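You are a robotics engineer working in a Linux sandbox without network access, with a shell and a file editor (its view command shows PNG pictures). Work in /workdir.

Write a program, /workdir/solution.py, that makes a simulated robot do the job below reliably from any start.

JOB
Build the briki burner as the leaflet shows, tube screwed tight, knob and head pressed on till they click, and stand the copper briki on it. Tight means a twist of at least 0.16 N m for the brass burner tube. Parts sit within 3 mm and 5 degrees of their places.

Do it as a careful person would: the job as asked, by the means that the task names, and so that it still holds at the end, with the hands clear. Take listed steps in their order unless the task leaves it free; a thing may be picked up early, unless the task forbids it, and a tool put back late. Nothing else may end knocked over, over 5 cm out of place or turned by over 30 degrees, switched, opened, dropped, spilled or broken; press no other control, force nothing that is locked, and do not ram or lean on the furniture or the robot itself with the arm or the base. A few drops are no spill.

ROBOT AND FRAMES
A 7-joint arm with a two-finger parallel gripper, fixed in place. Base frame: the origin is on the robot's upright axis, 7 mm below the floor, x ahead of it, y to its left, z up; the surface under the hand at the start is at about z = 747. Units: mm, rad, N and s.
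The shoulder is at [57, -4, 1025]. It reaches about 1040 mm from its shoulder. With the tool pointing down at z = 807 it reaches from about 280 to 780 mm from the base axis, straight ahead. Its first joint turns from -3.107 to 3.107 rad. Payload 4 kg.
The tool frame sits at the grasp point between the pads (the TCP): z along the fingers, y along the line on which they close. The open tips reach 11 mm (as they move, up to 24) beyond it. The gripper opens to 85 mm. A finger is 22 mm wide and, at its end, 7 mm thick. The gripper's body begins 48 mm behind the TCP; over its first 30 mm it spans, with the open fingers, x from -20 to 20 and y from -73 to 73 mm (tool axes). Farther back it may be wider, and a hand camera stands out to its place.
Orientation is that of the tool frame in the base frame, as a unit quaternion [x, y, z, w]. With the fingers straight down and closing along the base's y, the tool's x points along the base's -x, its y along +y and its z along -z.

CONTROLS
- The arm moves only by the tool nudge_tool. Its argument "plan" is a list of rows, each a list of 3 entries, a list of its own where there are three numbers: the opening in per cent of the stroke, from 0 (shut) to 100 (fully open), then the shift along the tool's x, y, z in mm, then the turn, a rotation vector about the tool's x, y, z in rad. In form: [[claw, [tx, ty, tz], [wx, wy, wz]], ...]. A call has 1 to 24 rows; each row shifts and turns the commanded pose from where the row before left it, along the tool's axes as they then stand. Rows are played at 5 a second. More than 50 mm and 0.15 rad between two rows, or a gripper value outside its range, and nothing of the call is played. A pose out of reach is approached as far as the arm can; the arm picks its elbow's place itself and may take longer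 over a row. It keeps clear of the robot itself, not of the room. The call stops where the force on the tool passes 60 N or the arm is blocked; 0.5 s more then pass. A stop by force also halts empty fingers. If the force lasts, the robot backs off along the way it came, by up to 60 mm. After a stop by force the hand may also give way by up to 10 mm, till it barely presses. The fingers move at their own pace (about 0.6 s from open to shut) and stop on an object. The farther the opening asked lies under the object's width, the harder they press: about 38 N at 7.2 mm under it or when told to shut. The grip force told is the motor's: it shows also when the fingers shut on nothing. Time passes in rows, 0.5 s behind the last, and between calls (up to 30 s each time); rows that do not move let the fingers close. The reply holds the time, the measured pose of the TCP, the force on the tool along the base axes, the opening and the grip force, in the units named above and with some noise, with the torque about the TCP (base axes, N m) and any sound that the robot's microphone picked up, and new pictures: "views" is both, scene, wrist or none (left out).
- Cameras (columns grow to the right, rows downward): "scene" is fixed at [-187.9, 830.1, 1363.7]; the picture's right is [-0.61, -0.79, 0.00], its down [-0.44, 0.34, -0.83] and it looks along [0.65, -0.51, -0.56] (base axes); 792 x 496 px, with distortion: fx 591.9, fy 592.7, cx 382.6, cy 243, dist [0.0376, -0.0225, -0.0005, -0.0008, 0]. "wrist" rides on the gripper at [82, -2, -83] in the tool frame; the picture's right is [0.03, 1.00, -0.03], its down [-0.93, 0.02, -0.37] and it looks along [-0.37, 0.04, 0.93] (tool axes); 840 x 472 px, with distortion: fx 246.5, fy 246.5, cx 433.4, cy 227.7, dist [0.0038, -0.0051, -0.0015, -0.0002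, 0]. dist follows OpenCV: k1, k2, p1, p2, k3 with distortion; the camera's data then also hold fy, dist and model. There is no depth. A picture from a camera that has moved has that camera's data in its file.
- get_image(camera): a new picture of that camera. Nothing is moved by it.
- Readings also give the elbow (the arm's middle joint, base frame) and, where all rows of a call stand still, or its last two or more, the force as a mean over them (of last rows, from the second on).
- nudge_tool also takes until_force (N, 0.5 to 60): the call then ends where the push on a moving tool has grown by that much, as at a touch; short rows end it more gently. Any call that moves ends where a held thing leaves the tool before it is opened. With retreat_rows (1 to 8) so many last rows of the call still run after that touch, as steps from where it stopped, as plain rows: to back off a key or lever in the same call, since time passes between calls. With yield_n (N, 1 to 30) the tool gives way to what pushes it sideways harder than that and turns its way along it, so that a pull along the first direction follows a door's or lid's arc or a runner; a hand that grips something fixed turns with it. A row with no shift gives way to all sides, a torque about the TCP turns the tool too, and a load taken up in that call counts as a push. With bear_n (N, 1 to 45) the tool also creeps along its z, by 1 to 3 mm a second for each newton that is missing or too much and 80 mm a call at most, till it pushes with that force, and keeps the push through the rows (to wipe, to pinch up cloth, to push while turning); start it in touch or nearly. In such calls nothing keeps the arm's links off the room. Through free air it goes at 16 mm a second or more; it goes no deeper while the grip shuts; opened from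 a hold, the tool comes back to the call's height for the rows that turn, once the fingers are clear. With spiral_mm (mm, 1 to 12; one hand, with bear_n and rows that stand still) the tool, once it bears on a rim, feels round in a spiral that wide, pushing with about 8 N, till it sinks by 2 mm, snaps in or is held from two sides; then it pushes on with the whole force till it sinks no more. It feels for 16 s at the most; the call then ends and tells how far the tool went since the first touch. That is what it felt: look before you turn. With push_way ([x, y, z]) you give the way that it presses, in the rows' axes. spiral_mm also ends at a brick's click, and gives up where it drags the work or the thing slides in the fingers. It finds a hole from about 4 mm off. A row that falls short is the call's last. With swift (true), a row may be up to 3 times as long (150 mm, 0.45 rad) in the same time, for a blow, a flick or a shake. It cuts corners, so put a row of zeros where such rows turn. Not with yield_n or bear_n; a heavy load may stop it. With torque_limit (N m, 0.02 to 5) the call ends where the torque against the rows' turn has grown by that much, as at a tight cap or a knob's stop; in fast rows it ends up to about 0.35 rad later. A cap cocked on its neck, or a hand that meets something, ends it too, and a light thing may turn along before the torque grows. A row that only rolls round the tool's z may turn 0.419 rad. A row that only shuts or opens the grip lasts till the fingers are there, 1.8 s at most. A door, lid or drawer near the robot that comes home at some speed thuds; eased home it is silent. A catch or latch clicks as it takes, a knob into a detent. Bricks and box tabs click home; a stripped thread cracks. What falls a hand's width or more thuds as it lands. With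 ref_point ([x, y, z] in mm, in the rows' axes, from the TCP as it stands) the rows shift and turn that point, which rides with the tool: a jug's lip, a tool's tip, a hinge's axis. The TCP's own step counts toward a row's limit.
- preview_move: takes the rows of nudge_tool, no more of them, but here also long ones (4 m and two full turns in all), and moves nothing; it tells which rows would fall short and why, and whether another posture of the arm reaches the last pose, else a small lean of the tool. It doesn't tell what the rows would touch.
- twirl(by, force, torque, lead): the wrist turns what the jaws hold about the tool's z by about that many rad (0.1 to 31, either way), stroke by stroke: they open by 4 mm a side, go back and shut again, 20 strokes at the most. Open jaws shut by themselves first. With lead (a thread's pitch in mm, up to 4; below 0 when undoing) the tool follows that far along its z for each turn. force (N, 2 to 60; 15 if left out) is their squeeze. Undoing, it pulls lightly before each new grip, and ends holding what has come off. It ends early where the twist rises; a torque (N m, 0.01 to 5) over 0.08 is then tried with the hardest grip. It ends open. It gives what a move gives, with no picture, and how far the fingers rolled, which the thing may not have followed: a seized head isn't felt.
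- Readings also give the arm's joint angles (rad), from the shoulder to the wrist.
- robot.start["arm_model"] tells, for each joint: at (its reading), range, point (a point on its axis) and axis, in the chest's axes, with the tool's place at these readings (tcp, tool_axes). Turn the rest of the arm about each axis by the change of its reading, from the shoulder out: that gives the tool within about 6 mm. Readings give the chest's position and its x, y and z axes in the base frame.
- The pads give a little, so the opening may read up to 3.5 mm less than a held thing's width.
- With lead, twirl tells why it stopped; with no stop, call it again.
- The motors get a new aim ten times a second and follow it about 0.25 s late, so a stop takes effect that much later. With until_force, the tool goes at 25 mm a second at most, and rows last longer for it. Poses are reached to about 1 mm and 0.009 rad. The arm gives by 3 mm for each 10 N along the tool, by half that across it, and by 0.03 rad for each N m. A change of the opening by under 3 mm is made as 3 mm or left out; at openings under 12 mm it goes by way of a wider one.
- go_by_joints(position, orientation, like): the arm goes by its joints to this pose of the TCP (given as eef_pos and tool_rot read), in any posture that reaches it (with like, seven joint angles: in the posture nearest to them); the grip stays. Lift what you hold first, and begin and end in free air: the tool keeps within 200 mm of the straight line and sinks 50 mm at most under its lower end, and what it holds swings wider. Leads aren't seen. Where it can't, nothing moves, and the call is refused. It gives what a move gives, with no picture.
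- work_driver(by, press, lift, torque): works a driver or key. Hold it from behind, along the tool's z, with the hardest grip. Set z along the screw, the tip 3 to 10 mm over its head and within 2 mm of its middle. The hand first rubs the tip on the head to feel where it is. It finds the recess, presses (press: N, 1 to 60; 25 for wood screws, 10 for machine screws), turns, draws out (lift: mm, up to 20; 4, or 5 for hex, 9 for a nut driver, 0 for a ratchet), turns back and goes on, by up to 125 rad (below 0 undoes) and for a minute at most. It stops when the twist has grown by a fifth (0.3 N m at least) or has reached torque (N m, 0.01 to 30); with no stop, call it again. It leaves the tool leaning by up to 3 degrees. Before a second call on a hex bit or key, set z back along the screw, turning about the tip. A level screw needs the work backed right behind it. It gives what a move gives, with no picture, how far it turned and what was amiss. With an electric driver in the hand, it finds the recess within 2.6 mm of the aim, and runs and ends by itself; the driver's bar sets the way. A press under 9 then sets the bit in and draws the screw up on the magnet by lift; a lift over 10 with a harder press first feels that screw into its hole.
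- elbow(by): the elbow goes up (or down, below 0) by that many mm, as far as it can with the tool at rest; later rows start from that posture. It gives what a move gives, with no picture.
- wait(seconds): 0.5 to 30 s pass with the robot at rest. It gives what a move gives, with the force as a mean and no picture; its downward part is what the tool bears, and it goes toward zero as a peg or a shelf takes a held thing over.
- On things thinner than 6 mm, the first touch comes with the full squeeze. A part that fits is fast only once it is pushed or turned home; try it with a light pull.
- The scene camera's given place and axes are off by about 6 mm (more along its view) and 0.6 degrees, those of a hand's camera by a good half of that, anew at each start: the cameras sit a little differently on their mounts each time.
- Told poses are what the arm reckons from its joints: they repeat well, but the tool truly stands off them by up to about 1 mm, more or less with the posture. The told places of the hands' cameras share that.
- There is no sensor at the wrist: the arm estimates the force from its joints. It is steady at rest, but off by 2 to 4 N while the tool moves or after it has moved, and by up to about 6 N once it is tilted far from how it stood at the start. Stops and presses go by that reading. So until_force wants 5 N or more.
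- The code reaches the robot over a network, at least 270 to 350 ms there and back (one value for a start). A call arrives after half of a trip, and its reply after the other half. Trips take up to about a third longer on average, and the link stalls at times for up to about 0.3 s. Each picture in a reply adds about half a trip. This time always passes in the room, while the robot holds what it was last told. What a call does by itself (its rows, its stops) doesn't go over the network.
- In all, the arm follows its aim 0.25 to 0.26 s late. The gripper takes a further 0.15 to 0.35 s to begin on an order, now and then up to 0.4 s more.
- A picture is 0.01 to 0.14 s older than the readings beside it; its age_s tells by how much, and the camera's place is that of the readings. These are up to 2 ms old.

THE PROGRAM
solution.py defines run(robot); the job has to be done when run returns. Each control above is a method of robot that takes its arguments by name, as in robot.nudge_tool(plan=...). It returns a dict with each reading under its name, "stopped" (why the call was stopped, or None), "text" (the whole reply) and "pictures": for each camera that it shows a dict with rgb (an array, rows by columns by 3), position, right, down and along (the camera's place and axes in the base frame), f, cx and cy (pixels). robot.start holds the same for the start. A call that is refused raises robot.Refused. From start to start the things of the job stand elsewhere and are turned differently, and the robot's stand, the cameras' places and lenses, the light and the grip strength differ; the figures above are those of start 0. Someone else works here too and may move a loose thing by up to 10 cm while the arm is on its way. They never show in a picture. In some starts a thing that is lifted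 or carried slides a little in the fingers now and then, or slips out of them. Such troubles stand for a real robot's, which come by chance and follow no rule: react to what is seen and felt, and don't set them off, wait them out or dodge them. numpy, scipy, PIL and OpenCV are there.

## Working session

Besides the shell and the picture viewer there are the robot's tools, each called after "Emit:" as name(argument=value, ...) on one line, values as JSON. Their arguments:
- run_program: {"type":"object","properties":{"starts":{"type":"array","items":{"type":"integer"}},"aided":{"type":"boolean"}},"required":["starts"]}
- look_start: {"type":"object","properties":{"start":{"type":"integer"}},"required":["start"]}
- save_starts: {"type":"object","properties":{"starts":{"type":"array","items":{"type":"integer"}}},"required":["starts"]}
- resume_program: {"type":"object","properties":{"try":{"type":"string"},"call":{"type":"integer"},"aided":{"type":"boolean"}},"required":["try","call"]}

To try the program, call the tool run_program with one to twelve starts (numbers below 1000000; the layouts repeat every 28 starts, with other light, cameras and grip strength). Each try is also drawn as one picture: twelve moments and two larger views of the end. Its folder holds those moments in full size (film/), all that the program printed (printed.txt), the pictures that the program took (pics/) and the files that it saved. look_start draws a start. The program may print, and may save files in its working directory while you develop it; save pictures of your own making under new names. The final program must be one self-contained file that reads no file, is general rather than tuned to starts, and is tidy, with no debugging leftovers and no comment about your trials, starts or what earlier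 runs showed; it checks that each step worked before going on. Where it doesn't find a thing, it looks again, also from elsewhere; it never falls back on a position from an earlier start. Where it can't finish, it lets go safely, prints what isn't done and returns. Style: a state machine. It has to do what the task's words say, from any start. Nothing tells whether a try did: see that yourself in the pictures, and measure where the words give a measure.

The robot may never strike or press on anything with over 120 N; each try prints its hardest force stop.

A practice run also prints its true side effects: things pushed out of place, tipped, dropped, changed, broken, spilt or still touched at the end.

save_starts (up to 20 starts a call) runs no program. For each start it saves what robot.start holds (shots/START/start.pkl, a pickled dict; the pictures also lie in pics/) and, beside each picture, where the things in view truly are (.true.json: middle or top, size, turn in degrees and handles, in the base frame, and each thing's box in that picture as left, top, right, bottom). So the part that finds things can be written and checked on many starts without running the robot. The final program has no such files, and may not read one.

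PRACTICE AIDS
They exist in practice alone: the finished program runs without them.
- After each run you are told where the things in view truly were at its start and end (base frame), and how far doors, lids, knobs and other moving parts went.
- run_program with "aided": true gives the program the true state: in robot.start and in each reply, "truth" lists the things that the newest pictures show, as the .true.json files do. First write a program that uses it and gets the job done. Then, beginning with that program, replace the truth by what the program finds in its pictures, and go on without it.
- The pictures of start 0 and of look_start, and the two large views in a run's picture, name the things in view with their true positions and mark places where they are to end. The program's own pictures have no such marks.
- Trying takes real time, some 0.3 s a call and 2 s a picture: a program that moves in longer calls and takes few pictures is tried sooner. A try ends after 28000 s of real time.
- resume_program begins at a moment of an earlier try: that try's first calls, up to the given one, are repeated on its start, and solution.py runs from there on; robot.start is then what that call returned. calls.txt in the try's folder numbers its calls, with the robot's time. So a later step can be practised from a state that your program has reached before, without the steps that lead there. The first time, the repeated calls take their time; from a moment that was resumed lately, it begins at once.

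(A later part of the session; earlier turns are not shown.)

```bash
cd /workdir && cat src/d_fit.py src/e_find.py
```

```text
# ---------------------------------------------------------------- pictures

def log_colours(rgb):
    """Red over green, blue over green and brightness, as logarithms."""
    level = np.log(np.maximum(rgb, 0) + 8.0)
    return np.stack([level[..., 0] - level[..., 1], level[..., 2] - level[..., 1], level.mean(-1)], -1)


def ramp(value, none, full):
    return np.clip((value - none) / (full - none), 0, 1)


# Each paint: how well log colours, taken against the table's, match it; and the way they change into it.
PAINTS = {
    "table": (lambda r, b, v: ramp(abs(r), 0.085, 0.045) * ramp(abs(b), 0.17, 0.09), (0, 0, 0)),
    "slate": (lambda r, b, v: ramp(b - r, 0.1, 0.18) * ramp(b - r, 0.75, 0.6), (0, 0, 0)),
    "blue": (lambda r, b, v: ramp(b - r, 0.3, 0.6), (-0.5, 1, 0)),
    "brass": (lambda r, b, v: ramp(r - b + 0.3 * np.maximum(v, 0), 0.3, 0.65), (1, -0.4, 0.1)),
    "black": (lambda r, b, v: ramp(r, 0.04, 0.1) * ramp(b, -0.5, -0.25) * ramp(v, 0.25, -0.1), (0.5, 0.3, -1)),
    "steel": (lambda r, b, v: ramp(r, 0.02, 0.07) * ramp(b, -0.1, 0) * ramp(v, -0.1, 0.15), (0.7, 0.5, 0.6)),
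    "wood": (lambda r, b, v: ramp(r - b, 0.15, 0.3) * ramp(b, -0.6, -0.4) * ramp(v, -0.6, -0.3), (1, -0.3, 0.5)),
    "copper": (lambda r, b, v: ramp(r, 0.07, 0.14) * ramp(v - r, 0.35, 0.05), (1, -0.2, -0.1)),
}
# Highlights outshine the outlines of these, so only their redness is gone by.
GLEAMING = ("brass", "copper")


def mean_of(arrays):
    return np.concatenate([[0.0], *arrays]).mean()


def hull(points):
    """Indices of the convex hull of 2D points; the inside lies to the left of its edges."""
    return cv2.convexHull(points.astype(np.float32), returnPoints=False)[:, 0]


def depth_within(polygon, points):
    """How far points lie inside a convex polygon; below 0 they are outside."""
    edge = np.roll(polygon, -1, 0) - polygon
    inward = unit(np.c_[-edge[:, 1], edge[:, 0]])
    return (points @ inward.T - (polygon * inward).sum(1)).min(-1)


class View:
    """A picture and its camera. mount is the shared correction of the hand camera's given place."""

    FIELD = 1.45

    def __init__(self, picture, mount=None, tool=None, opening=None):
        self.image = cv2.GaussianBlur(picture["rgb"].astype(np.float32), (0, 0), 0.7)
        self.size = np.array(self.image.shape[1::-1])
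        self.focal = np.array([picture["f"], picture.get("fy", picture["f"])])
        self.middle = np.array([picture["cx"], picture["cy"]])
        self.distortion = np.array(picture.get("dist", np.zeros(5)), float)
        self.given = Pose(picture["position"], np.column_stack([picture[k] for k in ("right", "down", "along")]))
        self.mount = np.zeros(6) if mount is None else mount
        self.tool = tool
        self.beside_fingers = self.uncovered([tool(solid) for solid in finger_solids(opening)] if tool else [], 3)

    @property
    def camera(self):
        return self.given @ Pose(self.mount[:3], turn(self.mount[3:]))

    def flat(self, points):
        """Where points fall on the plane one unit before the lens."""
        local = self.camera.inverse()(points)
        return local[..., :2] / np.maximum(local[..., 2:], 1.0)

    def pixels_of(self, flat):
        k1, k2, p1, p2, _ = self.distortion
        x, y = flat[..., 0], flat[..., 1]
        r = np.minimum(x * x + y * y, self.FIELD ** 2)
        gain = 1 + k1 * r + k2 * r * r
        return self.middle + self.focal * np.stack([x * gain + 2 * p1 * x * y + p2 * (r + 2 * x * x),
                                                    y * gain + 2 * p2 * x * y + p1 * (r + 2 * y * y)], -1)

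    def project(self, points):
        return self.pixels_of(self.flat(points))

    def uncovered(self, solids, margin):
        """A mask of the pixels that these solids leave free."""
        mask = np.ones(self.image.shape[:2], np.uint8)
        for solid in solids:
            flat = self.flat(solid)
            outline = [self.pixels_of(flat[hull(flat)]).astype(np.int32)]
            cv2.fillPoly(mask, outline, 0)
            cv2.polylines(mask, outline, True, 0, 2 * margin)
        return mask

    def shows(self, points, screens=()):
        """Which points are in the picture and not covered by the fingers or by the screens."""
        flat = self.flat(points)
        pixels = self.pixels_of(flat)
        inside = (norm(flat) < self.FIELD) & ((pixels > 4) & (pixels < self.size - 5)).all(-1)
        index = np.where(inside[..., None], pixels, 0).astype(int)
        mask = self.beside_fingers & self.uncovered(screens, 3) if len(screens) else self.beside_fingers
        return inside & (mask[index[..., 1], index[..., 0]] > 0)

    def sample(self, pixels, image=None):
        pixels = pixels.astype(np.float32)
        return cv2.remap(self.image if image is None else image, pixels[..., 0], pixels[..., 1],
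                         cv2.INTER_LINEAR, borderMode=cv2.BORDER_REPLICATE)

    def table_colour(self):
        colours = log_colours(self.image[::4, ::4]).reshape(-1, 3)
        green = colours[(colours[:, 0] < 0.03) & (colours[:, 0] + colours[:, 1] < -0.15) & (colours[:, 2] > 3.7)]
        if not len(green):
            return np.median(colours, 0)
        return np.median(green[green[:, 1] < np.percentile(green[:, 1], 12) + 0.1], 0)

    def colours(self, pixels):
        """The log colours at rows of pixels, taken against the table's."""
        return log_colours(self.sample(pixels)) - self.table_colour

    def painted(self, pixels, paint):
        return PAINTS[paint][0](*np.moveaxis(self.colours(pixels), -1, 0))

    def paint_on(self, points, paint, screens):
        """How well each of the points that are shown matches a paint."""
        return self.painted(self.project(points)[None], paint)[0][self.shows(points, screens)]

    def table_round(self, points):
        """How well the picture matches the table just outside the outline of points."""
        points = points[hull(self.flat(points))]
        pixels = self.project(points)
        return self.painted((pixels + 5 * unit(pixels - pixels.mean(0)))[None], "table")[0][self.shows(points)]


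class Edges:
    """Points on the edges of a shape that one view shows, and where the picture has those edges."""

    STEP = 0.25

    def __init__(self, view, shape, pose, screens):
        self.view, self.paint = view, shape.paint
        flats = [view.flat(solid) for solid in shape.at(pose)]
        corners = [hull(flat) for flat in flats]
        loops = [(solid[index], 0, True) for solid, index in zip(shape.solids, corners)]
        if (view.camera.p - pose.p) @ pose.axis > 0:
            loops += [(loop[::-1], sign, False) for loop, sign in shape.marks if loop[0, 2] > 0]
        else:
            loops += [(loop, sign, False) for loop, sign in shape.marks if loop[0, 2] == 0]
        floor = pose(shape.corners)[:, 2].min() + shape.floor
        found = [np.zeros((0, 7))]
        for number, (loop, sign, outline) in enumerate(loops):
            points, normals = self.along(loop, pose)
            keep = np.ones(len(points), bool)
            if outline:
                keep = pose(points)[:, 2] > floor
                beyond = view.flat(pose(points)) + normals * 1.5 / view.focal[0]
                for other, (flat, index) in enumerate(zip(flats, corners)):
                    if other != number:
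                        keep &= depth_within(flat[index], beyond) < 0
            found.append(np.c_[points, normals, np.tile([sign, outline], (len(points), 1))][keep])
        found = np.vstack(found)
        self.expected = len(found)
        found = found[view.shows(pose(found[:, :3]), screens)]
        self.points, self.normals, self.signs, self.outline = found[:, :3], found[:, 3:5], found[:, 5:6], found[:, 6:]
        self.pixels = view.project(pose(self.points))

    def along(self, loop, pose):
        """Points about 3 pixels apart along a loop, with their outward normals in the picture."""
        closed = np.vstack([loop, loop[:1]])
        legs = np.diff(self.view.flat(pose(closed)), axis=0) * self.view.focal
        run = np.r_[0, np.cumsum(norm(legs))]
        count = int(np.clip(run[-1] / 3, 8, 160))
        at = (np.arange(count) + 0.5) * run[-1] / count
        leg = np.searchsorted(run, at) - 1
        share = (at - run[leg]) / (run[leg + 1] - run[leg])
        return closed[leg] + share[:, None] * (closed[leg + 1] - closed[leg]), unit(legs[leg][:, ::-1] * [1, -1])

    def strengths(self, reach, by_tone):
        """Offsets along the normals, and how strong an edge of the right kind lies at each."""
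        offsets = np.arange(-reach - 0.75, reach + 0.8, self.STEP)
        lines = self.pixels[:, None] + self.normals[:, None] * offsets[:, None]
        aside = self.normals[:, None, ::-1] * [1, -1]
        rgb = sum(self.view.sample(lines + k * aside) for k in (-1, 0, 1)) / 3
        change = (rgb[:, 6:] - rgb[:, :-6]) / (rgb.mean((1, 2), keepdims=True) + 20)
        of_mark = np.where(self.signs == 0, norm(change), 1.7 * self.signs * change[..., 0])
        tone = log_colours(rgb) @ PAINTS[self.paint][1]
        inward = tone[:, :-6] - tone[:, 6:]
        if by_tone:
            of_outline = 2 * inward
        elif self.paint in GLEAMING:
            of_outline = 4 * (change[..., 1] - change[..., 0])
        else:
            of_outline = norm(change) * (inward > 0)
        return offsets[3:-3], np.where(self.outline, of_outline, of_mark)

    def match(self, slide, reach):
        """Slides the whole pattern to where it fits best, then takes the best edge within reach of each point."""
        offsets, strength = self.strengths(slide + reach, by_tone=slide > 0)
        centre = np.zeros(len(self.points))
        if slide:
            shifts = np.mgrid[-slide:slide + 1, -slide:slide + 1].reshape(2, -1).T
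            shifts = shifts[norm(shifts) <= slide]
            index = np.rint((self.normals @ shifts.T - offsets[0]) / self.STEP).astype(int)
            score = np.take_along_axis(np.tanh(strength / 0.4), index, 1).mean(0)
            centre = self.normals @ shifts[np.argmax(score * (1 - 0.15 * norm(shifts) / slide))]
        strength = np.where(abs(offsets - centre[:, None]) <= reach, strength, 0)
        peak = strength.max(1, keepdims=True)
        near_peak = abs(offsets - offsets[strength.argmax(1)][:, None]) <= 1
        weight = np.maximum(strength - 0.75 * peak, 1e-9) * near_peak
        self.offsets = (weight * offsets).sum(1) / weight.sum(1)
        self.seen = peak[:, 0] > 0.06

    def misses(self, pose):
        """How many pixels each seen edge lies from where the pose puts it."""
        moved = self.view.project(pose(self.points)) - self.pixels
        return ((moved * self.normals).sum(1) - self.offsets)[self.seen]


class Fit:
    """Fits a shape to views. place turns parameters into a pose; spread tells how far each may stray from 0.

    quality is the share of the visible edge points that the pictures bear out,
    count is their number, and shown their share of all edge points.
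    inside tells how well the thing has its paint, outside how much bare table is seen round it.
    """

    def __init__(self, views, shape, place, spread, slide=10, screens=()):
        spread = np.array(spread, float)
        values = np.zeros(len(spread))
        for slide, reach in ((slide, 4), (slide // 2, 3), (0, 2), (0, 1.5)):
            edges = self.edges(views, shape, place(values * spread), screens, slide, reach)
            if edges:
                values = self.solve(edges, place, values, spread, reach / 3)
        self.values = values * spread
        self.pose = place(self.values)
        edges = self.edges(views, shape, self.pose, screens, 0, 3.5)
        self.count = sum(len(e.points) for e in edges)
        self.shown = self.count / max(1, sum(e.expected for e in edges))
        self.quality = sum((e.seen & (abs(e.offsets) < 1.1)).sum() for e in edges) / max(self.count, 12)
        self.inside = mean_of(e.view.paint_on(self.pose(shape.probes), shape.paint, screens) for e in edges)
        self.outside = mean_of(e.view.table_round(self.pose(shape.corners)) for e in edges)

    @staticmethod
    def edges(views, shape, pose, screens, slide, reach):
        edges = [Edges(view, shape, pose, screens) for view in views]
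        edges = [e for e in edges if len(e.points) >= 6]
        for e in edges:
            e.match(slide, reach)
        return edges

    @staticmethod
    def solve(edges, place, values, spread, softness):
        def residuals(values):
            pose = place(values * spread)
            miss = np.concatenate([e.misses(pose) for e in edges]) / softness
            return np.r_[np.sign(miss) * np.sqrt(np.log1p(miss ** 2)), values]

        return least_squares(residuals, values, method="lm", max_nfev=15 * (len(values) + 1)).x


# ---------------------------------------------------------------- finding things

def level(pose):
    """Parameters for a fit: a shift, then a turn about the upright."""
    return lambda values: Pose(pose.p + values[:3], about_z(values[3]) @ pose.R)


def any_way(pose, pivot):
    """Parameters for a fit: a shift, then a turn about a pivot."""
    return lambda values: pose.turned(turn(values[3:]), pivot) + values[:3]


def paint_share(views, points, paint):
    """How well the views that show them match a paint at rows of points."""
    total = weight = 0
    for view in views:
        shown = view.shows(points)
        total = total + shown * view.painted(view.project(points), paint)
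        weight = weight + shown
    return total / (weight + 0.1)


def grid(centre, reach, step):
    offsets = np.arange(-reach, reach + step / 2, step)
    return centre + offsets[:, None, None] * X + offsets[None, :, None] * Y


def blobs(views, paint, centre, reach, radius, count):
    """The places round centre, at its height, where a patch of a paint stands out best."""
    step = float(np.clip(radius / 4, 3, 8))
    points = grid(centre, reach + 2 * radius, step)
    share = paint_share(views, points, paint)
    table = paint_share(views, points, "table")
    inner, outer = 0.5 * radius / step, 1.2 * radius / step
    score = ((ndimage.gaussian_filter(share, inner) - 0.8 * ndimage.gaussian_filter(share, outer))
             * ramp(ndimage.gaussian_filter(table, outer), 0.05, 0.4))
    peaks = ((score == ndimage.maximum_filter(score, 2 * int(radius / step) + 1)) & (score > 0.08)
             & (norm(points - centre) < reach))
    return points[peaks][np.argsort(-score[peaks])[:count]]


def nearest_views(views, point, count=3):
    showing = [view for view in views if view.shows(point + ring(15, 0, 6)).all()]
    return sorted(showing, key=lambda view: norm(view.camera.p - point))[:count]


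def best_overlap(views, shape, rest, spot, radius, yaws):
    """The pose near a spot in which a resting shape is best covered by its paint."""
    probes = rest(shape.probes)
    middle = probes.mean(0) * [1, 1, 0]
    places = grid(spot, 0.6 * radius, 0.15 * radius).reshape(-1, 3)
    turned = np.array([(probes - middle) @ about_z(yaw).T for yaw in yaws])
    points = (places[:, None, None] + turned).reshape(-1, len(probes), 3)
    score = paint_share(views, points, shape.paint).mean(1).reshape(len(places), len(yaws))
    place, yaw = np.unravel_index(np.argmax(score - 0.02 * norm(places - spot)[:, None] / radius), score.shape)
    return Pose(places[place], about_z(yaws[yaw])) @ (rest + -middle)


def search(views, shape, rest, centre, reach, is_round, rise=0.0):
    """Fits of a shape resting on the table within reach of centre, which lies on the table."""
    probes = rest(shape.probes)
    radius = np.sqrt(ConvexHull(probes[:, :2]).volume / np.pi) + 1
    height = np.percentile(probes[:, 2], 60) * Z
    length, width = np.ptp(probes[:, :2], axis=0)
    all_round = np.arange(0, TAU, TAU / 36).reshape(2 if length > 1.5 * width else 9, -1)
    sectors = [[bearing(centre)]] if is_round else all_round
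    fits = []
    for spot in blobs(views, shape.paint, centre + height, reach, radius, 8 if reach > 250 else 4):
        near = nearest_views(views, spot)
        if not near:
            continue
        for yaws in sectors:
            guess = best_overlap(near, shape, rest, spot - height, radius, yaws)
            fits.append(Fit(near, shape, level(guess), (10, 10, rise, 0 if is_round else 0.3), 6))
    return fits


def search_propped(views, shape, centre, reach, known):
    """Fits of a shape in any pose near centre, from where in space all views have its paint.

    known: points on other things, where it can't be.
    """
    step, rng = 3.0, np.random.default_rng(0)
    cells = grid(centre, reach, step)[:, :, None] + np.arange(0, 150, step)[:, None] * Z
    rows = cells.reshape(len(cells), -1, 3)
    fields = []
    for view in views:
        paint = view.painted(view.project(rows), shape.paint).reshape(cells.shape[:3])
        fields.append(np.where(view.shows(cells), paint - ndimage.gaussian_filter(paint, (7, 7, 0)), 0.2))
    is_free = cKDTree(known).query(cells, distance_upper_bound=6)[0] > 6
    field = ndimage.gaussian_filter(np.min(fields, 0).clip(0) * is_free, 0.7)
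    middle = shape.probes.mean(0)

    def rated(places, turns):
        points = places[:, None] + (shape.probes - middle) @ turns.transpose(0, 2, 1)
        return ndimage.map_coordinates(field, ((points - cells[0, 0, 0]) / step).T, order=1).mean(0)

    places = rng.choice(cells[field >= 0.5 * field.max()], 8192)
    turns = Rotation.random(len(places), random_state=0).as_matrix()
    score = rated(places, turns)
    for stride in np.geomspace(1, 0.15, 10):
        for _ in range(int(6 / stride)):
            moved = places + rng.normal(0, 6 * stride, places.shape)
            turned = turn(rng.normal(0, 0.4 * stride, places.shape)) @ turns
            trial = rated(moved, turned)
            better = trial > score
            places[better], turns[better], score[better] = moved[better], turned[better], trial[better]
        order = np.argsort(-score)
        unlike = np.unique(np.rint(np.c_[places / 30, turns[..., 0], turns[..., 2]])[order], True, axis=0)[1]
        best = order[np.sort(unlike)[:len(score) // 2 + 8]]
        places, turns, score = places[best], turns[best], score[best]
    return [Fit(views, shape, any_way(Pose(place - R @ middle, R), place), (5, 5, 8, 0.2, 0.2, 0.2), 4)
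            for place, R in zip(places, turns)]


def face_tank(views, pose, scale):
    """Turns a tank's pose so that its sockets and its stem are where the views have them."""
    yaws = np.arange(0, TAU, TAU / 240)
    rims = np.vstack([socket(oblong(16.7, 10.4, SOCKET_TOP)) for socket in SOCKETS])
    holes = np.vstack([socket(oblong(6, 1, SOCKET_TOP)) for socket in SOCKETS])
    score = 0
    for points, weights in ((rims, (1, -1, 1)), (holes, (0, 0, -1)), (STEM + ring(4, 1, 6), (1, -1, 0))):
        turned = np.array([Pose(pose.p, about_z(yaw))(scale * points) for yaw in yaws])
        for view in views:
            values = view.colours(view.project(turned)) @ weights
            score = score + ((values - np.median(values)) * view.shows(turned)).mean(1)
    return Pose(pose.p, about_z(yaws[np.argmax(score)]))


def face_briki(views, pose, scale):
    """Turns a briki's pose so that its handle is where the views have a warm-coloured streak, if they have one."""
    yaws = np.arange(0, TAU, TAU / 360)
    score = np.zeros(len(yaws))
    for start, end, aside, weights in (((36, 0, 66), (46, 0, 73), 6, (1, -1, 0.5)),
                                       ((46, 0, 73), (68, 0, 83), 6, (2, -2, 1)),
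                                       ((76, 0, 86), (120, 0, 102), 11, (2, 0, 0))):
        lines = [scale * (np.linspace(start, end, 8) + side * aside * Y) for side in (0, -1, 1)]
        turned = [np.array([Pose(pose.p, about_z(yaw))(line) for yaw in yaws]) for line in lines]
        for view in views:
            middle, left, right = (view.colours(view.project(points)) @ weights for points in turned)
            score += (np.maximum(middle - np.maximum(left, right), 0) * view.shows(turned[0])).mean(1)
    return Pose(pose.p, about_z(yaws[np.argmax(score)])) if score.max() > 0.8 else pose


def calibrate(views, guess, scale, rise):
    """Finds the tank's pose and scale, and corrects the hand camera's mount, from views all round the tank.

    rise tells how far off the guess may be in height.
    """
    drum, sockets = SHAPES["drum"].scaled(scale), SHAPES["sockets"].scaled(scale)
    edges, poses = [], []
    for view in views:
        fit = max((Fit([view], drum, level(guess + up * Z), (20, 20, 20, 0), slide=14) for up in (-20, 0, 20)),
                  key=lambda fit: fit.quality * fit.inside)
        fit = Fit([view], sockets, level(face_tank([view], fit.pose, scale)), (10, 10, 10, 0.1), slide=4)
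        if fit.quality > 0.6 and fit.shown > 0.5:
            edges += Fit.edges([view], sockets, fit.pose, (), 0, 1.5)
            poses.append(fit.pose)
    if len(edges) < 3:
        raise Setback("the tank's sockets were not made out")
    mount, start = views[0].mount, Pose(guess.p, poses[0].R)

    def place(values):
        mount[:] = values[5:]
        return Pose(start.p + values[:3], about_z(values[3]) @ start.R * (1 + values[4]))

    spread = np.array([30, 30, rise, 0.3, 0.1, 4, 4, 4, 0.006, 0.006, 0.006])
    values = np.zeros(len(spread))
    for softness in (10, 2, 0.5):
        values = Fit.solve(edges, place, values, spread, softness)
    edges = Fit.edges([e.view for e in edges], sockets, place(values * spread), (), 0, 2.5)
    values = Fit.solve(edges, place, values, spread, 0.5) * spread
    pose = place(values)
    agreement = [(abs(e.misses(pose)) < 1).sum() / len(e.points) for e in edges]
    dbg('calib', len(edges), np.array(agreement), mount[:3], mount[3:] * 1000, pose.p, scale * (1 + values[4]))
    if min(agreement) < 0.5:
        mount[:] = 0
        raise Setback("the views of the tank do not agree")
    return Pose(pose.p, about_z(pose.yaw)), scale * (1 + values[4])


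def filled(mask):
    """The convex hull of a mask."""
    whole = np.zeros(mask.shape, np.uint8)
    if mask.any():
        cv2.fillConvexPoly(whole, cv2.convexHull(cv2.findNonZero(mask.astype(np.uint8))), 1)
    return whole > 0


def largest(mask):
    labels, _ = ndimage.label(mask)
    return mask & (labels == np.argmax(np.bincount(labels.ravel(), mask.ravel())))


class Clutter:
    """Heights of everything on the work table and its neighbour that is no part of the job."""

    CELL, TALL = 5.0, 300.0
    GLASS_RADIUS, GLASS_HEIGHT = 38.5, 92.0

    def __init__(self, views, centre, known):
        self.cells = grid(centre, 750, self.CELL)
        pixels = [view.project(self.cells) for view in views]
        shown = [view.shows(self.cells) for view in views]
        green, slate = ([ndimage.binary_opening(seen & (view.painted(at, paint) > 0.5))
                        for view, at, seen in zip(views, pixels, shown)] for paint in ("table", "slate"))
        self.table = filled(largest(np.any(green, 0)))
        neighbour = filled(largest(np.any(slate, 0) & ~self.table))
        bare = [g & self.table | b & neighbour for g, b in zip(green, slate)]
        open_to_view = np.any([view.shows(self.cells, known) for view in views], 0)
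        taken = open_to_view & ~np.any(bare, 0)
        self.elbow_room = self.CELL * ndimage.distance_transform_edt(self.table & ~ndimage.binary_opening(taken))
        self.to_edge = self.CELL * ndimage.distance_transform_edt(self.table)
        limit = self.easel_heights(taken)
        taken = ndimage.binary_opening(taken & (self.table | neighbour), np.ones((4, 4)))
        self.heights = taken * np.minimum(self.carved(views, bare), limit)
        for glass in self.glasses(views, centre, known):
            under = norm((self.cells - glass)[..., :2]) < self.GLASS_RADIUS + 4
            if (open_to_view & (self.table | neighbour))[under].mean() > 0.7:
                self.heights[under] = np.maximum(self.heights[under], self.GLASS_HEIGHT + 4)
        lowest = ndimage.minimum_filter(self.heights, 3)
        walls = [self.cells[(lowest <= z) & (self.heights > z)] + z * Z for z in np.arange(0, self.TALL, 10)]
        self.tree = cKDTree(np.vstack([*walls, (self.cells + self.heights[..., None] * Z)[self.heights > 0]]))

    def easel_heights(self, taken):
        """A bound on the heights: what is as wide as a leaflet's easel slopes up away from the robot."""
        wide = ndimage.distance_transform_edt(ndimage.distance_transform_edt(taken) < 16) < 24
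        index = np.indices(taken.shape)
        outward = np.moveaxis(unit(self.cells[..., :2]), -1, 0)
        behind = np.cumprod([ndimage.map_coordinates(taken, index - k * outward, order=0) for k in range(32)], 0)
        return np.where(wide, 40 + 1.7 * self.CELL * behind.sum(0), self.TALL)

    def carved(self, views, bare):
        """For each cell, the least height at which some view sees bare table behind it."""
        heights = np.full(self.table.shape, self.TALL)
        for view, mask in zip(views, bare):
            eye = view.camera.p - self.cells[0, 0]
            for z in np.arange(20, min(self.TALL, 0.8 * eye[2]), 10):
                gain = eye[2] / (eye[2] - z)
                behind = ndimage.affine_transform(mask, np.eye(2) * gain, eye[:2] / self.CELL * (1 - gain), order=0)
                heights[behind] = np.minimum(heights[behind], z + 10)
        return heights

    def glasses(self, views, centre, known):
        """Drinking glasses hide no table; they are found by edges that run round at the height of their rims."""
        points = grid(centre + self.GLASS_HEIGHT * Z, 600, 2.0)
        offsets = grid(np.zeros(3), 44, 2.0)
        rim = 1.0 * (abs(norm(offsets) - self.GLASS_RADIUS) < 3)
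        across = rim * np.exp(2j * np.arctan2(offsets[..., 1], offsets[..., 0]))
        total = weight = 0
        for view in views:
            red = np.log(view.sample(view.project(points))[..., 0] + 8)
            slope = np.gradient(red, axis=0) + 1j * np.gradient(red, axis=1)
            shown = view.shows(points, known) * np.exp(-(norm(points - view.camera.p) / 450) ** 2)
            total = total + shown * slope ** 2 / (abs(slope) ** 2 + 0.012 ** 2)
            weight = weight + shown
        score = ((cv2.filter2D(total.real, -1, across.real) + cv2.filter2D(total.imag, -1, across.imag))
                 / (cv2.filter2D(weight, -1, rim) + 0.2 * rim.sum()))
        return points[(score == ndimage.maximum_filter(score, 31)) & (score > 0.38)]

    def cell(self, point):
        index = np.rint((point - self.cells[0, 0])[:2] / self.CELL).astype(int)
        return tuple(np.clip(index, 0, len(self.table) - 1))
```

```bash
cd /workdir && cat src/f_bench.py src/g_grasp.py
```

```text
# ---------------------------------------------------------------- what is known of the bench

SUPPORTS = ["support 1", "support 2", "support 3"]
ROUND = ("knob", "tube", "shield", "head")
SEARCH_CENTRE = (550.0, 330.0, 742.0)  # the middle of the area that is searched; its height is put right by touch
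SEARCH_REACH = 520.0


def kind_of(name):
    return name.split()[0]


def is_round(kind, pose):
    """Whether a thing in this pose looks the same from all sides."""
    return kind in ROUND and abs(pose.axis[2]) > 0.99


def belief(fit):
    return fit.quality * fit.inside * fit.outside


class Bench:
    """The table's height, the scale of the set, and the place of each thing that is not in the hand.

    A place is the name of the thing's carrier, or None for the table, and its pose on that.
    """

    def __init__(self):
        self.centre = np.array(SEARCH_CENTRE)
        self.mount = np.zeros(6)
        self.places = {}
        self.clutter = None
        self.first_views, self.first_solids = [], []
        self.rescale(0.95)

    @property
    def table(self):
        return self.centre[2]

    def rescale(self, scale):
        self.scale = scale
        self.shapes = {kind: shape.scaled(scale) for kind, shape in SHAPES.items()}

    def sized(self, pose):
        return Pose(self.scale * pose.p, pose.R)

    def shape(self, name):
        return self.shapes[kind_of(name)]

    def below(self, point):
        return np.array([point[0], point[1], self.table])

    def pose_at(self, carrier, pose):
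        return self.pose(carrier) @ pose if carrier else pose

    def pose(self, name):
        return self.pose_at(*self.places[name])

    def carrier(self, name):
        return self.places[name][0]

    def put(self, name, pose, carrier=None):
        self.places[name] = carrier, self.pose(carrier).inverse() @ pose if carrier else pose

    def riders(self, carrier):
        return [name for name in self.places if self.carrier(name) == carrier]

    def is_vacant(self, carrier, pose, name):
        """Whether no other thing than the named one is at a place."""
        return all(norm(self.places[other][1].p - pose.p) > 12 for other in self.riders(carrier) if other != name)

    def host(self, name, pose):
        """The name of what a thing at this pose would be stuck in; None if it has room."""
        probes = pose(self.shape(name).probes)
        for other in self.riders(None):
            if other != name and self.shape(other).distance(self.pose(other).inverse()(probes)).min() < -2:
                return other
        return None

    def solids(self, names):
        return [solid for name in names for solid in self.shape(name).at(self.pose(name))]

    def skins(self, without):
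        """Points on the surfaces of all things but the named ones."""
        skins = [self.pose(name)(self.shape(name).skin) for name in self.places if name not in without]
        return np.vstack([np.zeros((0, 3)), *skins])

    def middle(self, name):
        return self.pose(name)(self.shape(name).probes.mean(0))

    def top(self, *names):
        return np.vstack(self.solids(names))[:, 2].max()

    def slots(self, lean):
        """The poses in which a support can stand in the block: for each slot, both ways round."""
        return [[self.sized(Pose([0, k * SLOT_PITCH, SLOT_FLOOR], about_z(yaw) @ about_y(lean)))
                 for yaw in (0, np.pi)] for k in (-1, 0, 1)]

    # ------------------------------------------------------------ measuring a thing where it was last seen

    def faced(self, name, views, pose):
        """The pose, with the handle put right if it is that of the briki standing up."""
        if name == "briki" and pose.tilt < 0.1:
            return face_briki(nearest_views(views, pose.p + 70 * Z), pose, self.scale)
        return pose

    def sight(self, name, view, screens=()):
        """Measures a thing where it was last seen; tells whether it is there."""
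        pose, screens = self.faced(name, [view], self.pose(name)), [*screens, *self.solids(self.riders(name))]
        if name == "tank":
            return self.sight_tank([view], screens, 0.01) > 0
        if self.carrier(name) == "block":
            return self.sight("block", view) and self.slotted([view], self.pose(name)) > 0.3
        turns = not is_round(kind_of(name), pose)
        for _ in range(3):
            fit = Fit([view], self.shape(name), level(pose), (4, 4, 0, 0.05 * turns), 8, screens)
            pose = fit.pose
            if norm(fit.values) < 4 or fit.inside < 0.3:
                break
        dbg('sight', name, fit.values, 'q %.2f in %.2f shown %.2f' % (fit.quality, fit.inside, fit.shown), err=(self, name, fit.pose))
        if fit.quality * fit.inside < {"block": 0.5, "head": 0.35}.get(name, 0.2):
            return False
        self.put(name, fit.pose, self.carrier(name))
        return True

    def sight_tank(self, views, screens, play):
        """Measures the tank by its sockets, with so much play in its turn; tells how many points bear it out.

        Where the sockets are hidden, the tank's outline tells whether it has stayed.
        """
        place = level(self.pose("tank"))
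        fit = Fit(views, self.shapes["sockets"], place, (3, 3, 0, play), 5, screens)
        dbg('tank', fit.values, 'q %.2f n %d shown %.2f' % (fit.quality, fit.count, fit.shown), err=(self, "tank", fit.pose))
        if fit.count < 20:
            fit = Fit(views, self.shapes["drum"], place, (5, 5, 0, 0), 5, screens)
            dbg('drum', fit.values, 'q %.2f n %d in %.2f' % (fit.quality, fit.count, fit.inside))
            return int(fit.quality * fit.inside > 0.25 and norm(fit.values) < 3)
        if fit.quality < 0.7:
            return 0
        self.put("tank", fit.pose)
        return fit.quality * fit.count

    def centre_tank(self, views):
        """Measures the tank by its outline, for when the parts on it hide its sockets."""
        screens = self.solids(self.riders("tank"))
        fit = Fit(views, self.shapes["drum"], level(self.pose("tank")), (5, 5, 0, 0), 5, screens)
        dbg('centre', fit.values, 'q %.2f n %d in %.2f' % (fit.quality, fit.count, fit.inside), err=(self, "tank", fit.pose))
        if fit.quality * fit.inside > 0.5:
            self.put("tank", fit.pose)

    def sight_seated(self, name, views):
        """How well views bear out a part on or just above its seat, from 0 to 1, and its pose."""
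        kind, shape = kind_of(name), self.shape(name)
        if kind == "support":
            shape = shape.above(self.scale * (SOCKET_TOP - SOCKET_FLOOR + 5))
        spread = (4, 4, 0, 0.02) if kind == "briki" else (0.5, 0.5, 6, 0)
        fit = Fit(views, shape, level(self.faced(name, views, self.pose(name))), spread, 6)
        dbg('seated', name, fit.values, 'q %.2f in %.2f shown %.2f' % (fit.quality, fit.inside, fit.shown), len(views), err=(self, name, fit.pose))
        return fit.quality * fit.inside * (fit.shown > 0.3), fit.pose

    def slotted(self, views, pose):
        """How well views bear out a support that stands in the block at this pose, or leans aside from it."""
        shape = self.shapes["support"].above(self.scale * (BLOCK_TOP - SLOT_FLOOR + 6))
        fits = [Fit(views, shape, level(pose @ Pose(R=turn(lean * X))), (1, 1, 1, 0.03), 3)
                for lean in (0, -0.06, 0.06)]
        return max(fit.quality * fit.inside for fit in fits)

    # ------------------------------------------------------------ searching

    def spot(self, name, views, centre, reach, screens=(), may_be_upset=True):
        """Searches views for a thing resting within reach of centre; tells how sure it is of it, from 0 to 1."""
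        if name == "tank":
            return float(self.spot_tank(views, centre, reach, screens))
        kind, centre, options = kind_of(name), self.below(centre), []
        for number, rest in enumerate(RESTS[kind]):
            weight = 0.85 if number and kind in ("knob", "shield", "head") else 1
            for fit in search(views, self.shape(name), self.sized(rest), centre, reach, is_round(kind, rest)):
                is_nut = kind == "head" and not number and self.is_pierced(views, fit.pose)
                if belief(fit) > 0.25 and fit.shown > 0.6 and not is_nut and not self.host(name, fit.pose):
                    options.append((weight * belief(fit) * (1 - 0.5 * self.staleness(name, fit.pose)), fit.pose))
            if options and not may_be_upset:
                break
        dbg('spot', name, [(p.p.round().tolist(), round(np.degrees(p.tilt)), round(float(b), 2)) for b, p in sorted(options, key=by_rating)[::-1][:3]], err=options and (self, name, max(options, key=by_rating)[1]))
        sureness, pose = max(options, key=by_rating, default=(0, None))
        if options:
            self.put(name, self.faced(name, views, pose))
        return sureness

    def spot_propped(self, name, views, centre):
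        """Searches views for a long thing that leans or lies on another near centre; tells whether it is there."""
        views = nearest_views(views, centre, 4)
        if kind_of(name) not in ("support", "tube") or len(views) < 3:
            return False
        fits = search_propped(views, self.shape(name), self.below(centre), 170, self.skins([name]))
        sureness, pose = max(((fit.quality * fit.inside * (fit.shown > 0.7), fit.pose) for fit in fits), key=by_rating)
        dbg('propped', name, pose.p, round(np.degrees(pose.tilt)), '%.2f' % sureness, err=(self, name, pose))
        if sureness > 0.7:
            self.put(name, pose, self.host(name, pose) if pose.tilt < 0.2 else None)
        return sureness > 0.7

    def spot_drum(self, views, centre, reach, rise=0.0, sizes=(1,)):
        """Where the tank stands, but not how it is turned; rise and sizes allow for an unsure height and scale."""
        shapes = [self.shapes["drum"].scaled(size) for size in sizes]
        fits = [fit for shape in shapes for fit in search(views, shape, Pose(), self.below(centre), reach, True, rise)]
        best = max(fits, key=belief, default=None)
        dbg('spot drum', best and (best.pose.p, belief(best)))
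        return Pose(self.below(best.pose.p)) if best and belief(best) > 0.1 else None

    def spot_tank(self, views, centre, reach, screens):
        found = self.spot_drum(views, centre, reach)
        if not found:
            return False
        views, options = nearest_views(views, found.p + 70 * Z), []
        for pose in (Pose(found.p, self.pose("tank").R), face_tank(views, found, self.scale)):
            self.put("tank", pose)
            support = self.sight_tank(views, [*screens, *self.solids(self.riders("tank"))], 0.1)
            options.append((support * (0.8 if options else 1), self.pose("tank")))
        support, pose = max(options, key=by_rating)
        self.put("tank", pose)
        return support > 0

    def spot_supports(self, names, views):
        """Gives the names to the supports that stand in the block."""
        views = nearest_views(views, self.middle("block") + 50 * Z)
        found = [max(((self.slotted(views, self.pose_at("block", pose)), pose) for pose in ways), key=by_rating)
                 for ways in self.slots(SLOT_LEAN)]
        dbg('slots', np.array([score for score, _ in found]))
        for name in self.riders("block"):
            del self.places[name]
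        places = [("block", pose) for score, pose in sorted(found, key=by_rating, reverse=True) if score > 0.4]
        self.places.update(zip([name for name in names if name not in self.places], places))

    def staleness(self, name, pose):
        """How much of a part's paint was at this pose before, when it belonged to something that is no part."""
        probes, paint = pose(self.shape(name).probes), self.shape(name).paint
        return mean_of(view.paint_on(probes, paint, self.first_solids) for view in self.first_views)

    def is_pierced(self, views, pose):
        """Whether a round brass thing is dark in the middle, as a nut is."""
        top = pose.p + 18 * self.scale * Z
        dips = [np.median(view.colours(view.project(top + ring(8, 0, 12))[None])[..., 2])
                - view.colours(view.project(grid(top, 3, 1)))[..., 2].min() for view in nearest_views(views, top)]
        return bool(dips) and np.mean(dips) > 0.5


class Room:
    """Tells how near the robot comes to the things on the bench."""

    AMPLE = 30.0

    def __init__(self, bench, kinematics, without=()):
        self.table, self.kinematics = bench.table, kinematics
        self.trees = cKDTree(bench.skins(without)), bench.clutter.tree

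    def gap(self, points, radii=0.0, doubt=6.0):
        """The least gap round balls; doubt allows for the clutter being only roughly known."""
        bound = np.max(radii) + self.AMPLE + doubt
        known, rough = ((tree.query(points, distance_upper_bound=bound)[0] - radii).min() for tree in self.trees)
        return min(known, rough - doubt, self.AMPLE)

    def clearance(self, pose, opening):
        """The least gap round the hand and forearm; below 0 if they touch the table."""
        q = self.kinematics.postures(pose)[0]
        balls = hand_balls(round(opening))
        points = np.vstack([pose(balls[:, :3]), np.linspace(*self.kinematics.chain(q)[:2], 8)])
        radii = np.r_[balls[:, 3], np.full(8, 55)]
        if (points[:, 2] - radii).min() < self.table + 0.5:
            return -1.0
        return min(self.gap(points[pick], radii[pick], doubt) for pick, doubt in ((radii < 10, 2), (radii >= 10, 6)))

    def hardship(self, poses, opening):
        """A cost for taking the hand through poses; infinite if it can't be done."""
        slack = min(self.kinematics.slack(pose) for pose in poses)
        clearance = self.AMPLE
        for pose in poses:
            if slack < 0 or clearance < 2:
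                break
            clearance = min(clearance, self.clearance(pose, opening))
        if slack < 0 or clearance < 2:
            return np.inf
        roll = abs(self.kinematics.solve(poses[0])[6])
        return 2 * max(0, 0.35 - slack) + 5 / clearance - 5 / self.AMPLE + 0.05 * roll


# ---------------------------------------------------------------- grasps

class Grasp:
    """The pads' middle line runs through point along R's z, and the tips reach up to depth beyond it.

    point and R are in the frame of a part that stands at pose; the tips keep above the height floor.
    """

    def __init__(self, pose, floor, point, R, width, depth, least, play=18.0, cost=0.0):
        self.width, self.opening = width, min(STROKE, width + play)
        self.slant = np.arccos(np.clip(-R[2, 2], -1, 1))
        down = -(pose.R @ R)[2]
        lowest = pose(point)[2] - 11 * abs(down[0]) - (self.opening / 2 + 7.5) * abs(down[1])
        reach = min(depth, (lowest - floor) / max(down[2], 0.1))
        self.is_sound = reach >= least and down[2] > 0.5 and abs(down[1]) < (0.7 if width < 15 else 0.3)
        self.tool = Pose(point + R[:, 2] * (reach - tip_reach(width)), R)
        self.cost = cost + 0.3 * self.slant + 1.5 * abs(down[1]) + 0.7 * np.arccos(np.clip(down[2], -1, 1))


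def rough_grasps(kind, pose, scale, table):
    """Ways to get hold of a round part that has rolled against something; they only serve to lay it down anew."""
    radius, _, length = scale * SHAPES[kind].corners.max(0)
    depth, found = min(9, 25 - radius), []
    for skew, lean, shift in itertools.product(np.arange(0, TAU, TAU / 16), np.arange(0, TAU, TAU / 36), (-8, 0, 8)):
        R = turn(skew * X) @ about_y(lean)
        width = 2 * radius * abs(np.cos(skew)) + length * abs(np.sin(skew))
        cost = 1 + abs(shift) / 8 + 2 * abs(np.sin(2 * skew))
        found.append(Grasp(pose, table + 1.5, length / 2 * Z + shift * R[:, 0], R, width, depth, depth - 5, 9, cost))
        found[-1].slant = np.pi
    return found


def grasps_of(kind, pose, scale, table):
    """The ways to take a part that stands at pose, the best first."""
    def turned(yaws, slants):
        return [fingers_down(yaw) @ about_y(slant) for yaw in np.radians(yaws) for slant in np.radians(slants)]

    all_round, any_slant, s = np.arange(0, 360, 15), np.arange(-180, 180, 7.5), scale
    if kind == "support":
        holds = (((1, 0, 73), 14, 0), ((-2, 0, 84), 14, 0.5), ((0, 0, 73), 2, 1), ((0, 0, 45), 2, 1.5),
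                 ((0, 0, 20), 2, 2))
        width, least = SUPPORT_THICKNESS * s, 8 - 7 * pose.tilt
        found = [Grasp(pose, table + 1.5, s * np.array(point), R, width, depth, least, 18, cost)
                 for R in turned((0, 180), any_slant) for point, depth, cost in holds]
        for R in turned((90, 270), any_slant):
            # One that lies flat is too thin for slanted pads, but for their lower corners.
            aside = 10 * np.sign((pose.R @ R)[2, 0].round(2)) * R[:, 0] * (abs(pose.R[2, 1]) > 0.9)
            holds = (((0, 0, 68), 12.7, 9, 1), ((0, 0, 68), 12.7, 0.5, 1.5), ((-14.75, 0, 91), 42.2, 9, 2),
                     ((0, 0, 25), 12.7, 9, 2.5))
            found += [Grasp(pose, table + 1, s * np.array(point) + aside, R, width * s, depth, 0, 14, cost)
                      for point, width, depth, cost in holds]
    elif kind == "briki" and pose.tilt < 1:
        found = [Grasp(pose, table + 3, s * 77 * Z, R, 2 * BRIKI_RIM * s, 14, 8, 20, 0.5 * abs(R[1, 1]))
                 for R in turned(all_round, any_slant)]
    elif kind == "briki":
        found = [Grasp(pose, table + 3, s * 20 * Z, R, 77.5 * s, 12, 5) for R in turned(all_round, any_slant)]
    else:
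        height, width, depth, least = {"knob": (12 * s, 27 * s, 7, 0), "head": (15.5 * s, 35.8 * s, 10, 3),
                                       "shield": (11 * s, 80.6 * s, 8, 0),
                                       "tube": (16 * s + 15.5, 21.2 * s, 9, -2)}[kind]
        if pose.tilt > 3:
            height, width = 4 * s, width - 2.6 * s * (kind == "head")
        yaws = all_round if abs(pose.axis[2]) > 0.9 else np.add.outer((0, 180), np.arange(-16, 17, 4)).ravel()
        found = [Grasp(pose, table + 1.5, height * Z, R, width, depth, least) for R in turned(yaws, any_slant)]
        found += rough_grasps(kind, pose, scale, table) if abs(pose.axis[2]) < 0.9 else []
    return sorted((grasp for grasp in found if grasp.is_sound), key=lambda grasp: grasp.cost)


def cheapest(options, hardship, enough=0.0):
    """Of (cost, option) pairs in rising order, the one with the least cost plus hardship, or with little enough."""
    least, best = np.inf, None
    for cost, option in options:
        if least <= max(cost, enough):
            break
        total = cost + hardship(option)
        if total < least:
            least, best = total, option
    return least, best
```

```bash
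cd /workdir && cat src/h_hand.py
```

```text
# ---------------------------------------------------------------- going about and looking

def aimed(target, yaw, slant, distance):
    """The tool's pose that has the hand camera looking at target."""
    R = fingers_down(yaw) @ about_y(slant)
    return Pose(target - R @ (CAMERA_IN_TOOL + distance * about_y(-0.3)[:, 2]), R)


class Hand:
    """Takes the hand about the bench clear of everything, and keeps the bench's places up to date."""

    SURVEY = ((38, 520), (10, 520), (12, 720), (36, 720), (60, 720), (66, 520))

    def __init__(self, robot, bench):
        self.robot, self.bench = robot, bench
        self.arm = Arm(robot)
        self.kinematics = self.arm.kinematics
        self.load = None
        self.hold = None

    def room(self, *without):
        return Room(self.bench, self.kinematics, without)

    def carried(self):
        return self.arm.pose @ self.hold

    def take(self, name, grasp):
        """Notes that a thing is in the fingers, which have centred it between them."""
        hold = self.arm.pose.inverse() @ self.bench.pose(name)
        self.load, self.hold = name, hold + -hold(grasp.tool.p)[1] * Y
        del self.bench.places[name]

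    def leave(self, place):
        """Notes that what was in the fingers is now at a place."""
        if self.load:
            self.bench.places[self.load] = place
        self.load = None

    def screens(self):
        return self.bench.shape(self.load).at(self.carried()) if self.load else []

    def look(self):
        picture = self.robot.get_image(camera="wrist")["pictures"]["wrist"]
        dbg(truth_of=self)
        return View(picture, self.bench.mount, self.arm.pose, self.arm.width)

    def travel(self, goal):
        """Goes to the goal: straight if it is near, else up, across by the joints, and down."""
        arm, kinematics, room = self.arm, self.kinematics, self.room()
        load = self.hold(self.bench.shape(self.load).skin[::4]) if self.load else np.zeros((1, 3))

        def is_clear(poses, margin):
            return all(min(room.clearance(pose, arm.width), room.gap(pose(load)),
                           pose(load)[:, 2].min() - room.table) > margin for pose in poses)

        def can_swing(first, last, margin):
            way = np.linspace(first, last, int(abs((last - first) * [6, 6, 3, 4, 3, 3, 1]).max() / 0.15) + 2)
            return kinematics.leeway(last) > -0.1 and is_clear((kinematics.chain(q)[2] for q in way), margin)

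        here = arm.aim
        twist = turn_of(here.R.T @ goal.R)
        line = [Pose(here.p + t * (goal.p - here.p), here.R @ turn(t * twist)) for t in np.linspace(0.1, 1, 10)]
        posture = kinematics.nearest(goal, arm.joints)
        if (norm(twist) < 0.4 and abs(posture - arm.joints).max() < 0.7 and posture[5] * arm.joints[5] > 0
                and kinematics.leeway(posture) >= 0 and is_clear(line, 10)):
            arm.move(goal)
            return
        for height in min(here.p[2], goal.p[2]) + np.arange(0, 400, 20):
            start, end = (kinematics.raised(pose, max(0, height - pose.p[2])) for pose in (here, goal))
            last = kinematics.nearest(end, kinematics.solve(goal))
            if not can_swing(kinematics.nearest(start, arm.joints), last, 18):
                continue
            arm.move(start)
            if not can_swing(arm.joints, last, 12):
                continue
            try:
                for q in kinematics.legs(arm.joints, last)[:-1]:
                    arm.swing(kinematics.chain(q)[2], q)
                arm.swing(end, last)
            except Refusal:
                here = arm.aim
                continue
            arm.move(goal)
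            return
        raise Setback("there is no clear way for the hand")

    def free_spots(self, name):
        """(cost, spot) for some bare places within easy reach; near a thing and far from the table's edge is best."""
        bench, clutter, room = self.bench, self.bench.clutter, self.room(name)
        near = bench.below(self.carried().p if self.load else bench.pose(name).p)
        options = []
        for radius, angle in itertools.product(range(420, 730, 30), np.radians(np.arange(5, 70, 3))):
            spot = bench.below(self.kinematics.shoulder + radius * heading(angle))
            gap, cell = room.gap([spot + 25 * Z], 50), clutter.cell(spot)
            if gap > 0 and clutter.elbow_room[cell] > 40:
                cost = norm(spot - near) / 400 + (room.AMPLE - gap) / 50 + ramp(clutter.to_edge[cell], 160, 40)
                options.append((cost, spot))
        apart = []
        for cost, spot in sorted(options, key=by_rating):
            if all(norm(spot - other) > 55 for _, other in apart):
                apart.append((cost, spot))
        return apart[:10]

    def pressing(self, points, room):
        """The best pose that has the shut finger tips on one of the (cost, point) options."""
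        options = []
        for (cost, point), yaw, slant in itertools.product(points, np.arange(-3, 3.1, 0.5), (0, 0.15, 0.3)):
            R = fingers_down(self.arm.pose.yaw + yaw) @ about_y(slant)
            tip = [-9 * (slant > 0), 0, tip_reach(0)]
            options.append((cost + 0.1 * abs(yaw) + 8 * slant, Pose(point - R @ tip, R)))
        pose = cheapest(sorted(options, key=by_rating),
                        lambda pose: room.hardship([pose + 4 * Z, pose + 35 * Z], 0))[1]
        if pose is None:
            raise Setback("there is no room for the fingers")
        return pose

    def touch_table(self):
        """The height of the table, by feel."""
        arm = self.arm
        touch = self.pressing(self.free_spots("tank"), self.room())
        arm.grip(0)
        self.travel(touch + 20 * Z)
        if not arm.feel(touch + -12 * Z, 6) or abs(arm.pose.p[2] - touch.p[2]) > 7:
            raise Setback("the table was not felt where it was seen")
        height = arm.pose.p[2] - touch.p[2] + self.bench.table
        arm.rise(40)
        return height

    def viewpoint(self, target, distance, turn_by=0.0, slant=0.3):
        """A free pose that looks at target about as asked."""
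        room, yaw = self.room(), self.kinematics.outward(target) + turn_by
        changes = sorted(itertools.product((0, 0.4, -0.4, 0.8, -0.8), (0, 0.15, -0.15, 0.3, -0.3), (0, 40, 80, 160)),
                         key=lambda change: abs(np.array(change)) @ [1, 2, 0.01])
        for more_yaw, more_slant, farther in changes:
            pose = self.kinematics.raised(aimed(target, yaw + more_yaw, slant + more_slant, distance + farther), 0)
            if self.kinematics.slack(pose) >= 0 and room.clearance(pose, self.arm.width) > 22:
                return pose
        raise Setback("there is no free place to look from")

    def look_at(self, target, distance, turn_by=0.0, slant=0.3):
        self.travel(self.viewpoint(target, distance, turn_by, slant))
        return self.look()

    def survey(self, offset=0):
        """Views of the whole bench from high above it."""
        arm, views = self.arm, []
        rise = self.bench.table + 330 - arm.pose.p[2]
        if rise > 10:
            arm.move(self.kinematics.raised(arm.pose, rise))
        for angle, radius in self.SURVEY:
            yaw = np.radians(angle + offset)
            target = self.bench.below(self.kinematics.shoulder + radius * heading(yaw))
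            pose = aimed(target, yaw, 0.3 if radius < 600 else 0.45, 440)
            arm.swing(pose, self.kinematics.solve(pose))
            views.append(self.look())
        return views

    def looks_round(self, name):
        """Views of a thing's place from above, then from one side after another."""
        for distance, turn_by, slant in ((260, 0, 0.3), (280, 1.2, 0), (280, -1.2, 0), (400, 0, 0.5)):
            yield self.look_at(self.bench.middle(name), distance + (90 if self.load else 0), turn_by, slant)

    def confirm(self, name):
        """The pose of a part on its seat, once the views together bear it out; None if they don't."""
        views = []
        for view in itertools.chain([self.look()], self.looks_round(name)):
            views.append(view)
            if len(views) > 2:
                self.bench.centre_tank(views)
            sureness, pose = self.bench.sight_seated(name, views)
            if sureness > (0.65, 0.6, 0.55, 0.55, 0.52)[len(views) - 1] and len(views) > 2 * (name == "briki"):
                return pose
        return None

    def find(self, name):
        """Looks for a thing round its last place till it is sure of it; tells whether it is there."""
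        bench, views, centre = self.bench, [], self.bench.middle(name)
        for view in self.looks_round(name):
            views.append(view)
            sureness = bench.spot(name, views[-1:] if self.load else views, bench.middle(name), 200, self.screens())
            if sureness < 0.5 and bench.spot_propped(name, views, centre):
                return True
            if sureness > (0.7, 0.5, 0.35, 0)[len(views) - 1]:
                return True
        return False

    def sight(self, name):
        """Measures a thing from where the hand is; tells whether it is still in its place."""
        view = self.look()
        if self.load == "tube":
            self.follow_slide(view)
        return self.bench.sight(name, view, self.screens())

    def follow_slide(self, view):
        """Notes how far what is in the fingers has slid down in them."""
        pose, shape = self.carried(), self.bench.shape(self.load)
        fits = [Fit([view], shape, level(pose + -slide * Z), (0.3, 0.3, 5, 0), 4) for slide in range(0, 41, 5)]
        sureness, seen = max(((fit.quality * fit.inside, fit.pose) for fit in fits), key=by_rating)
        dbg('slide %.1f %.2f' % (pose.p[2] - seen.p[2], sureness))
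        if sureness > 0.45 and pose.p[2] - seen.p[2] > 2:
            self.hold = self.arm.pose.inverse() @ seen
```

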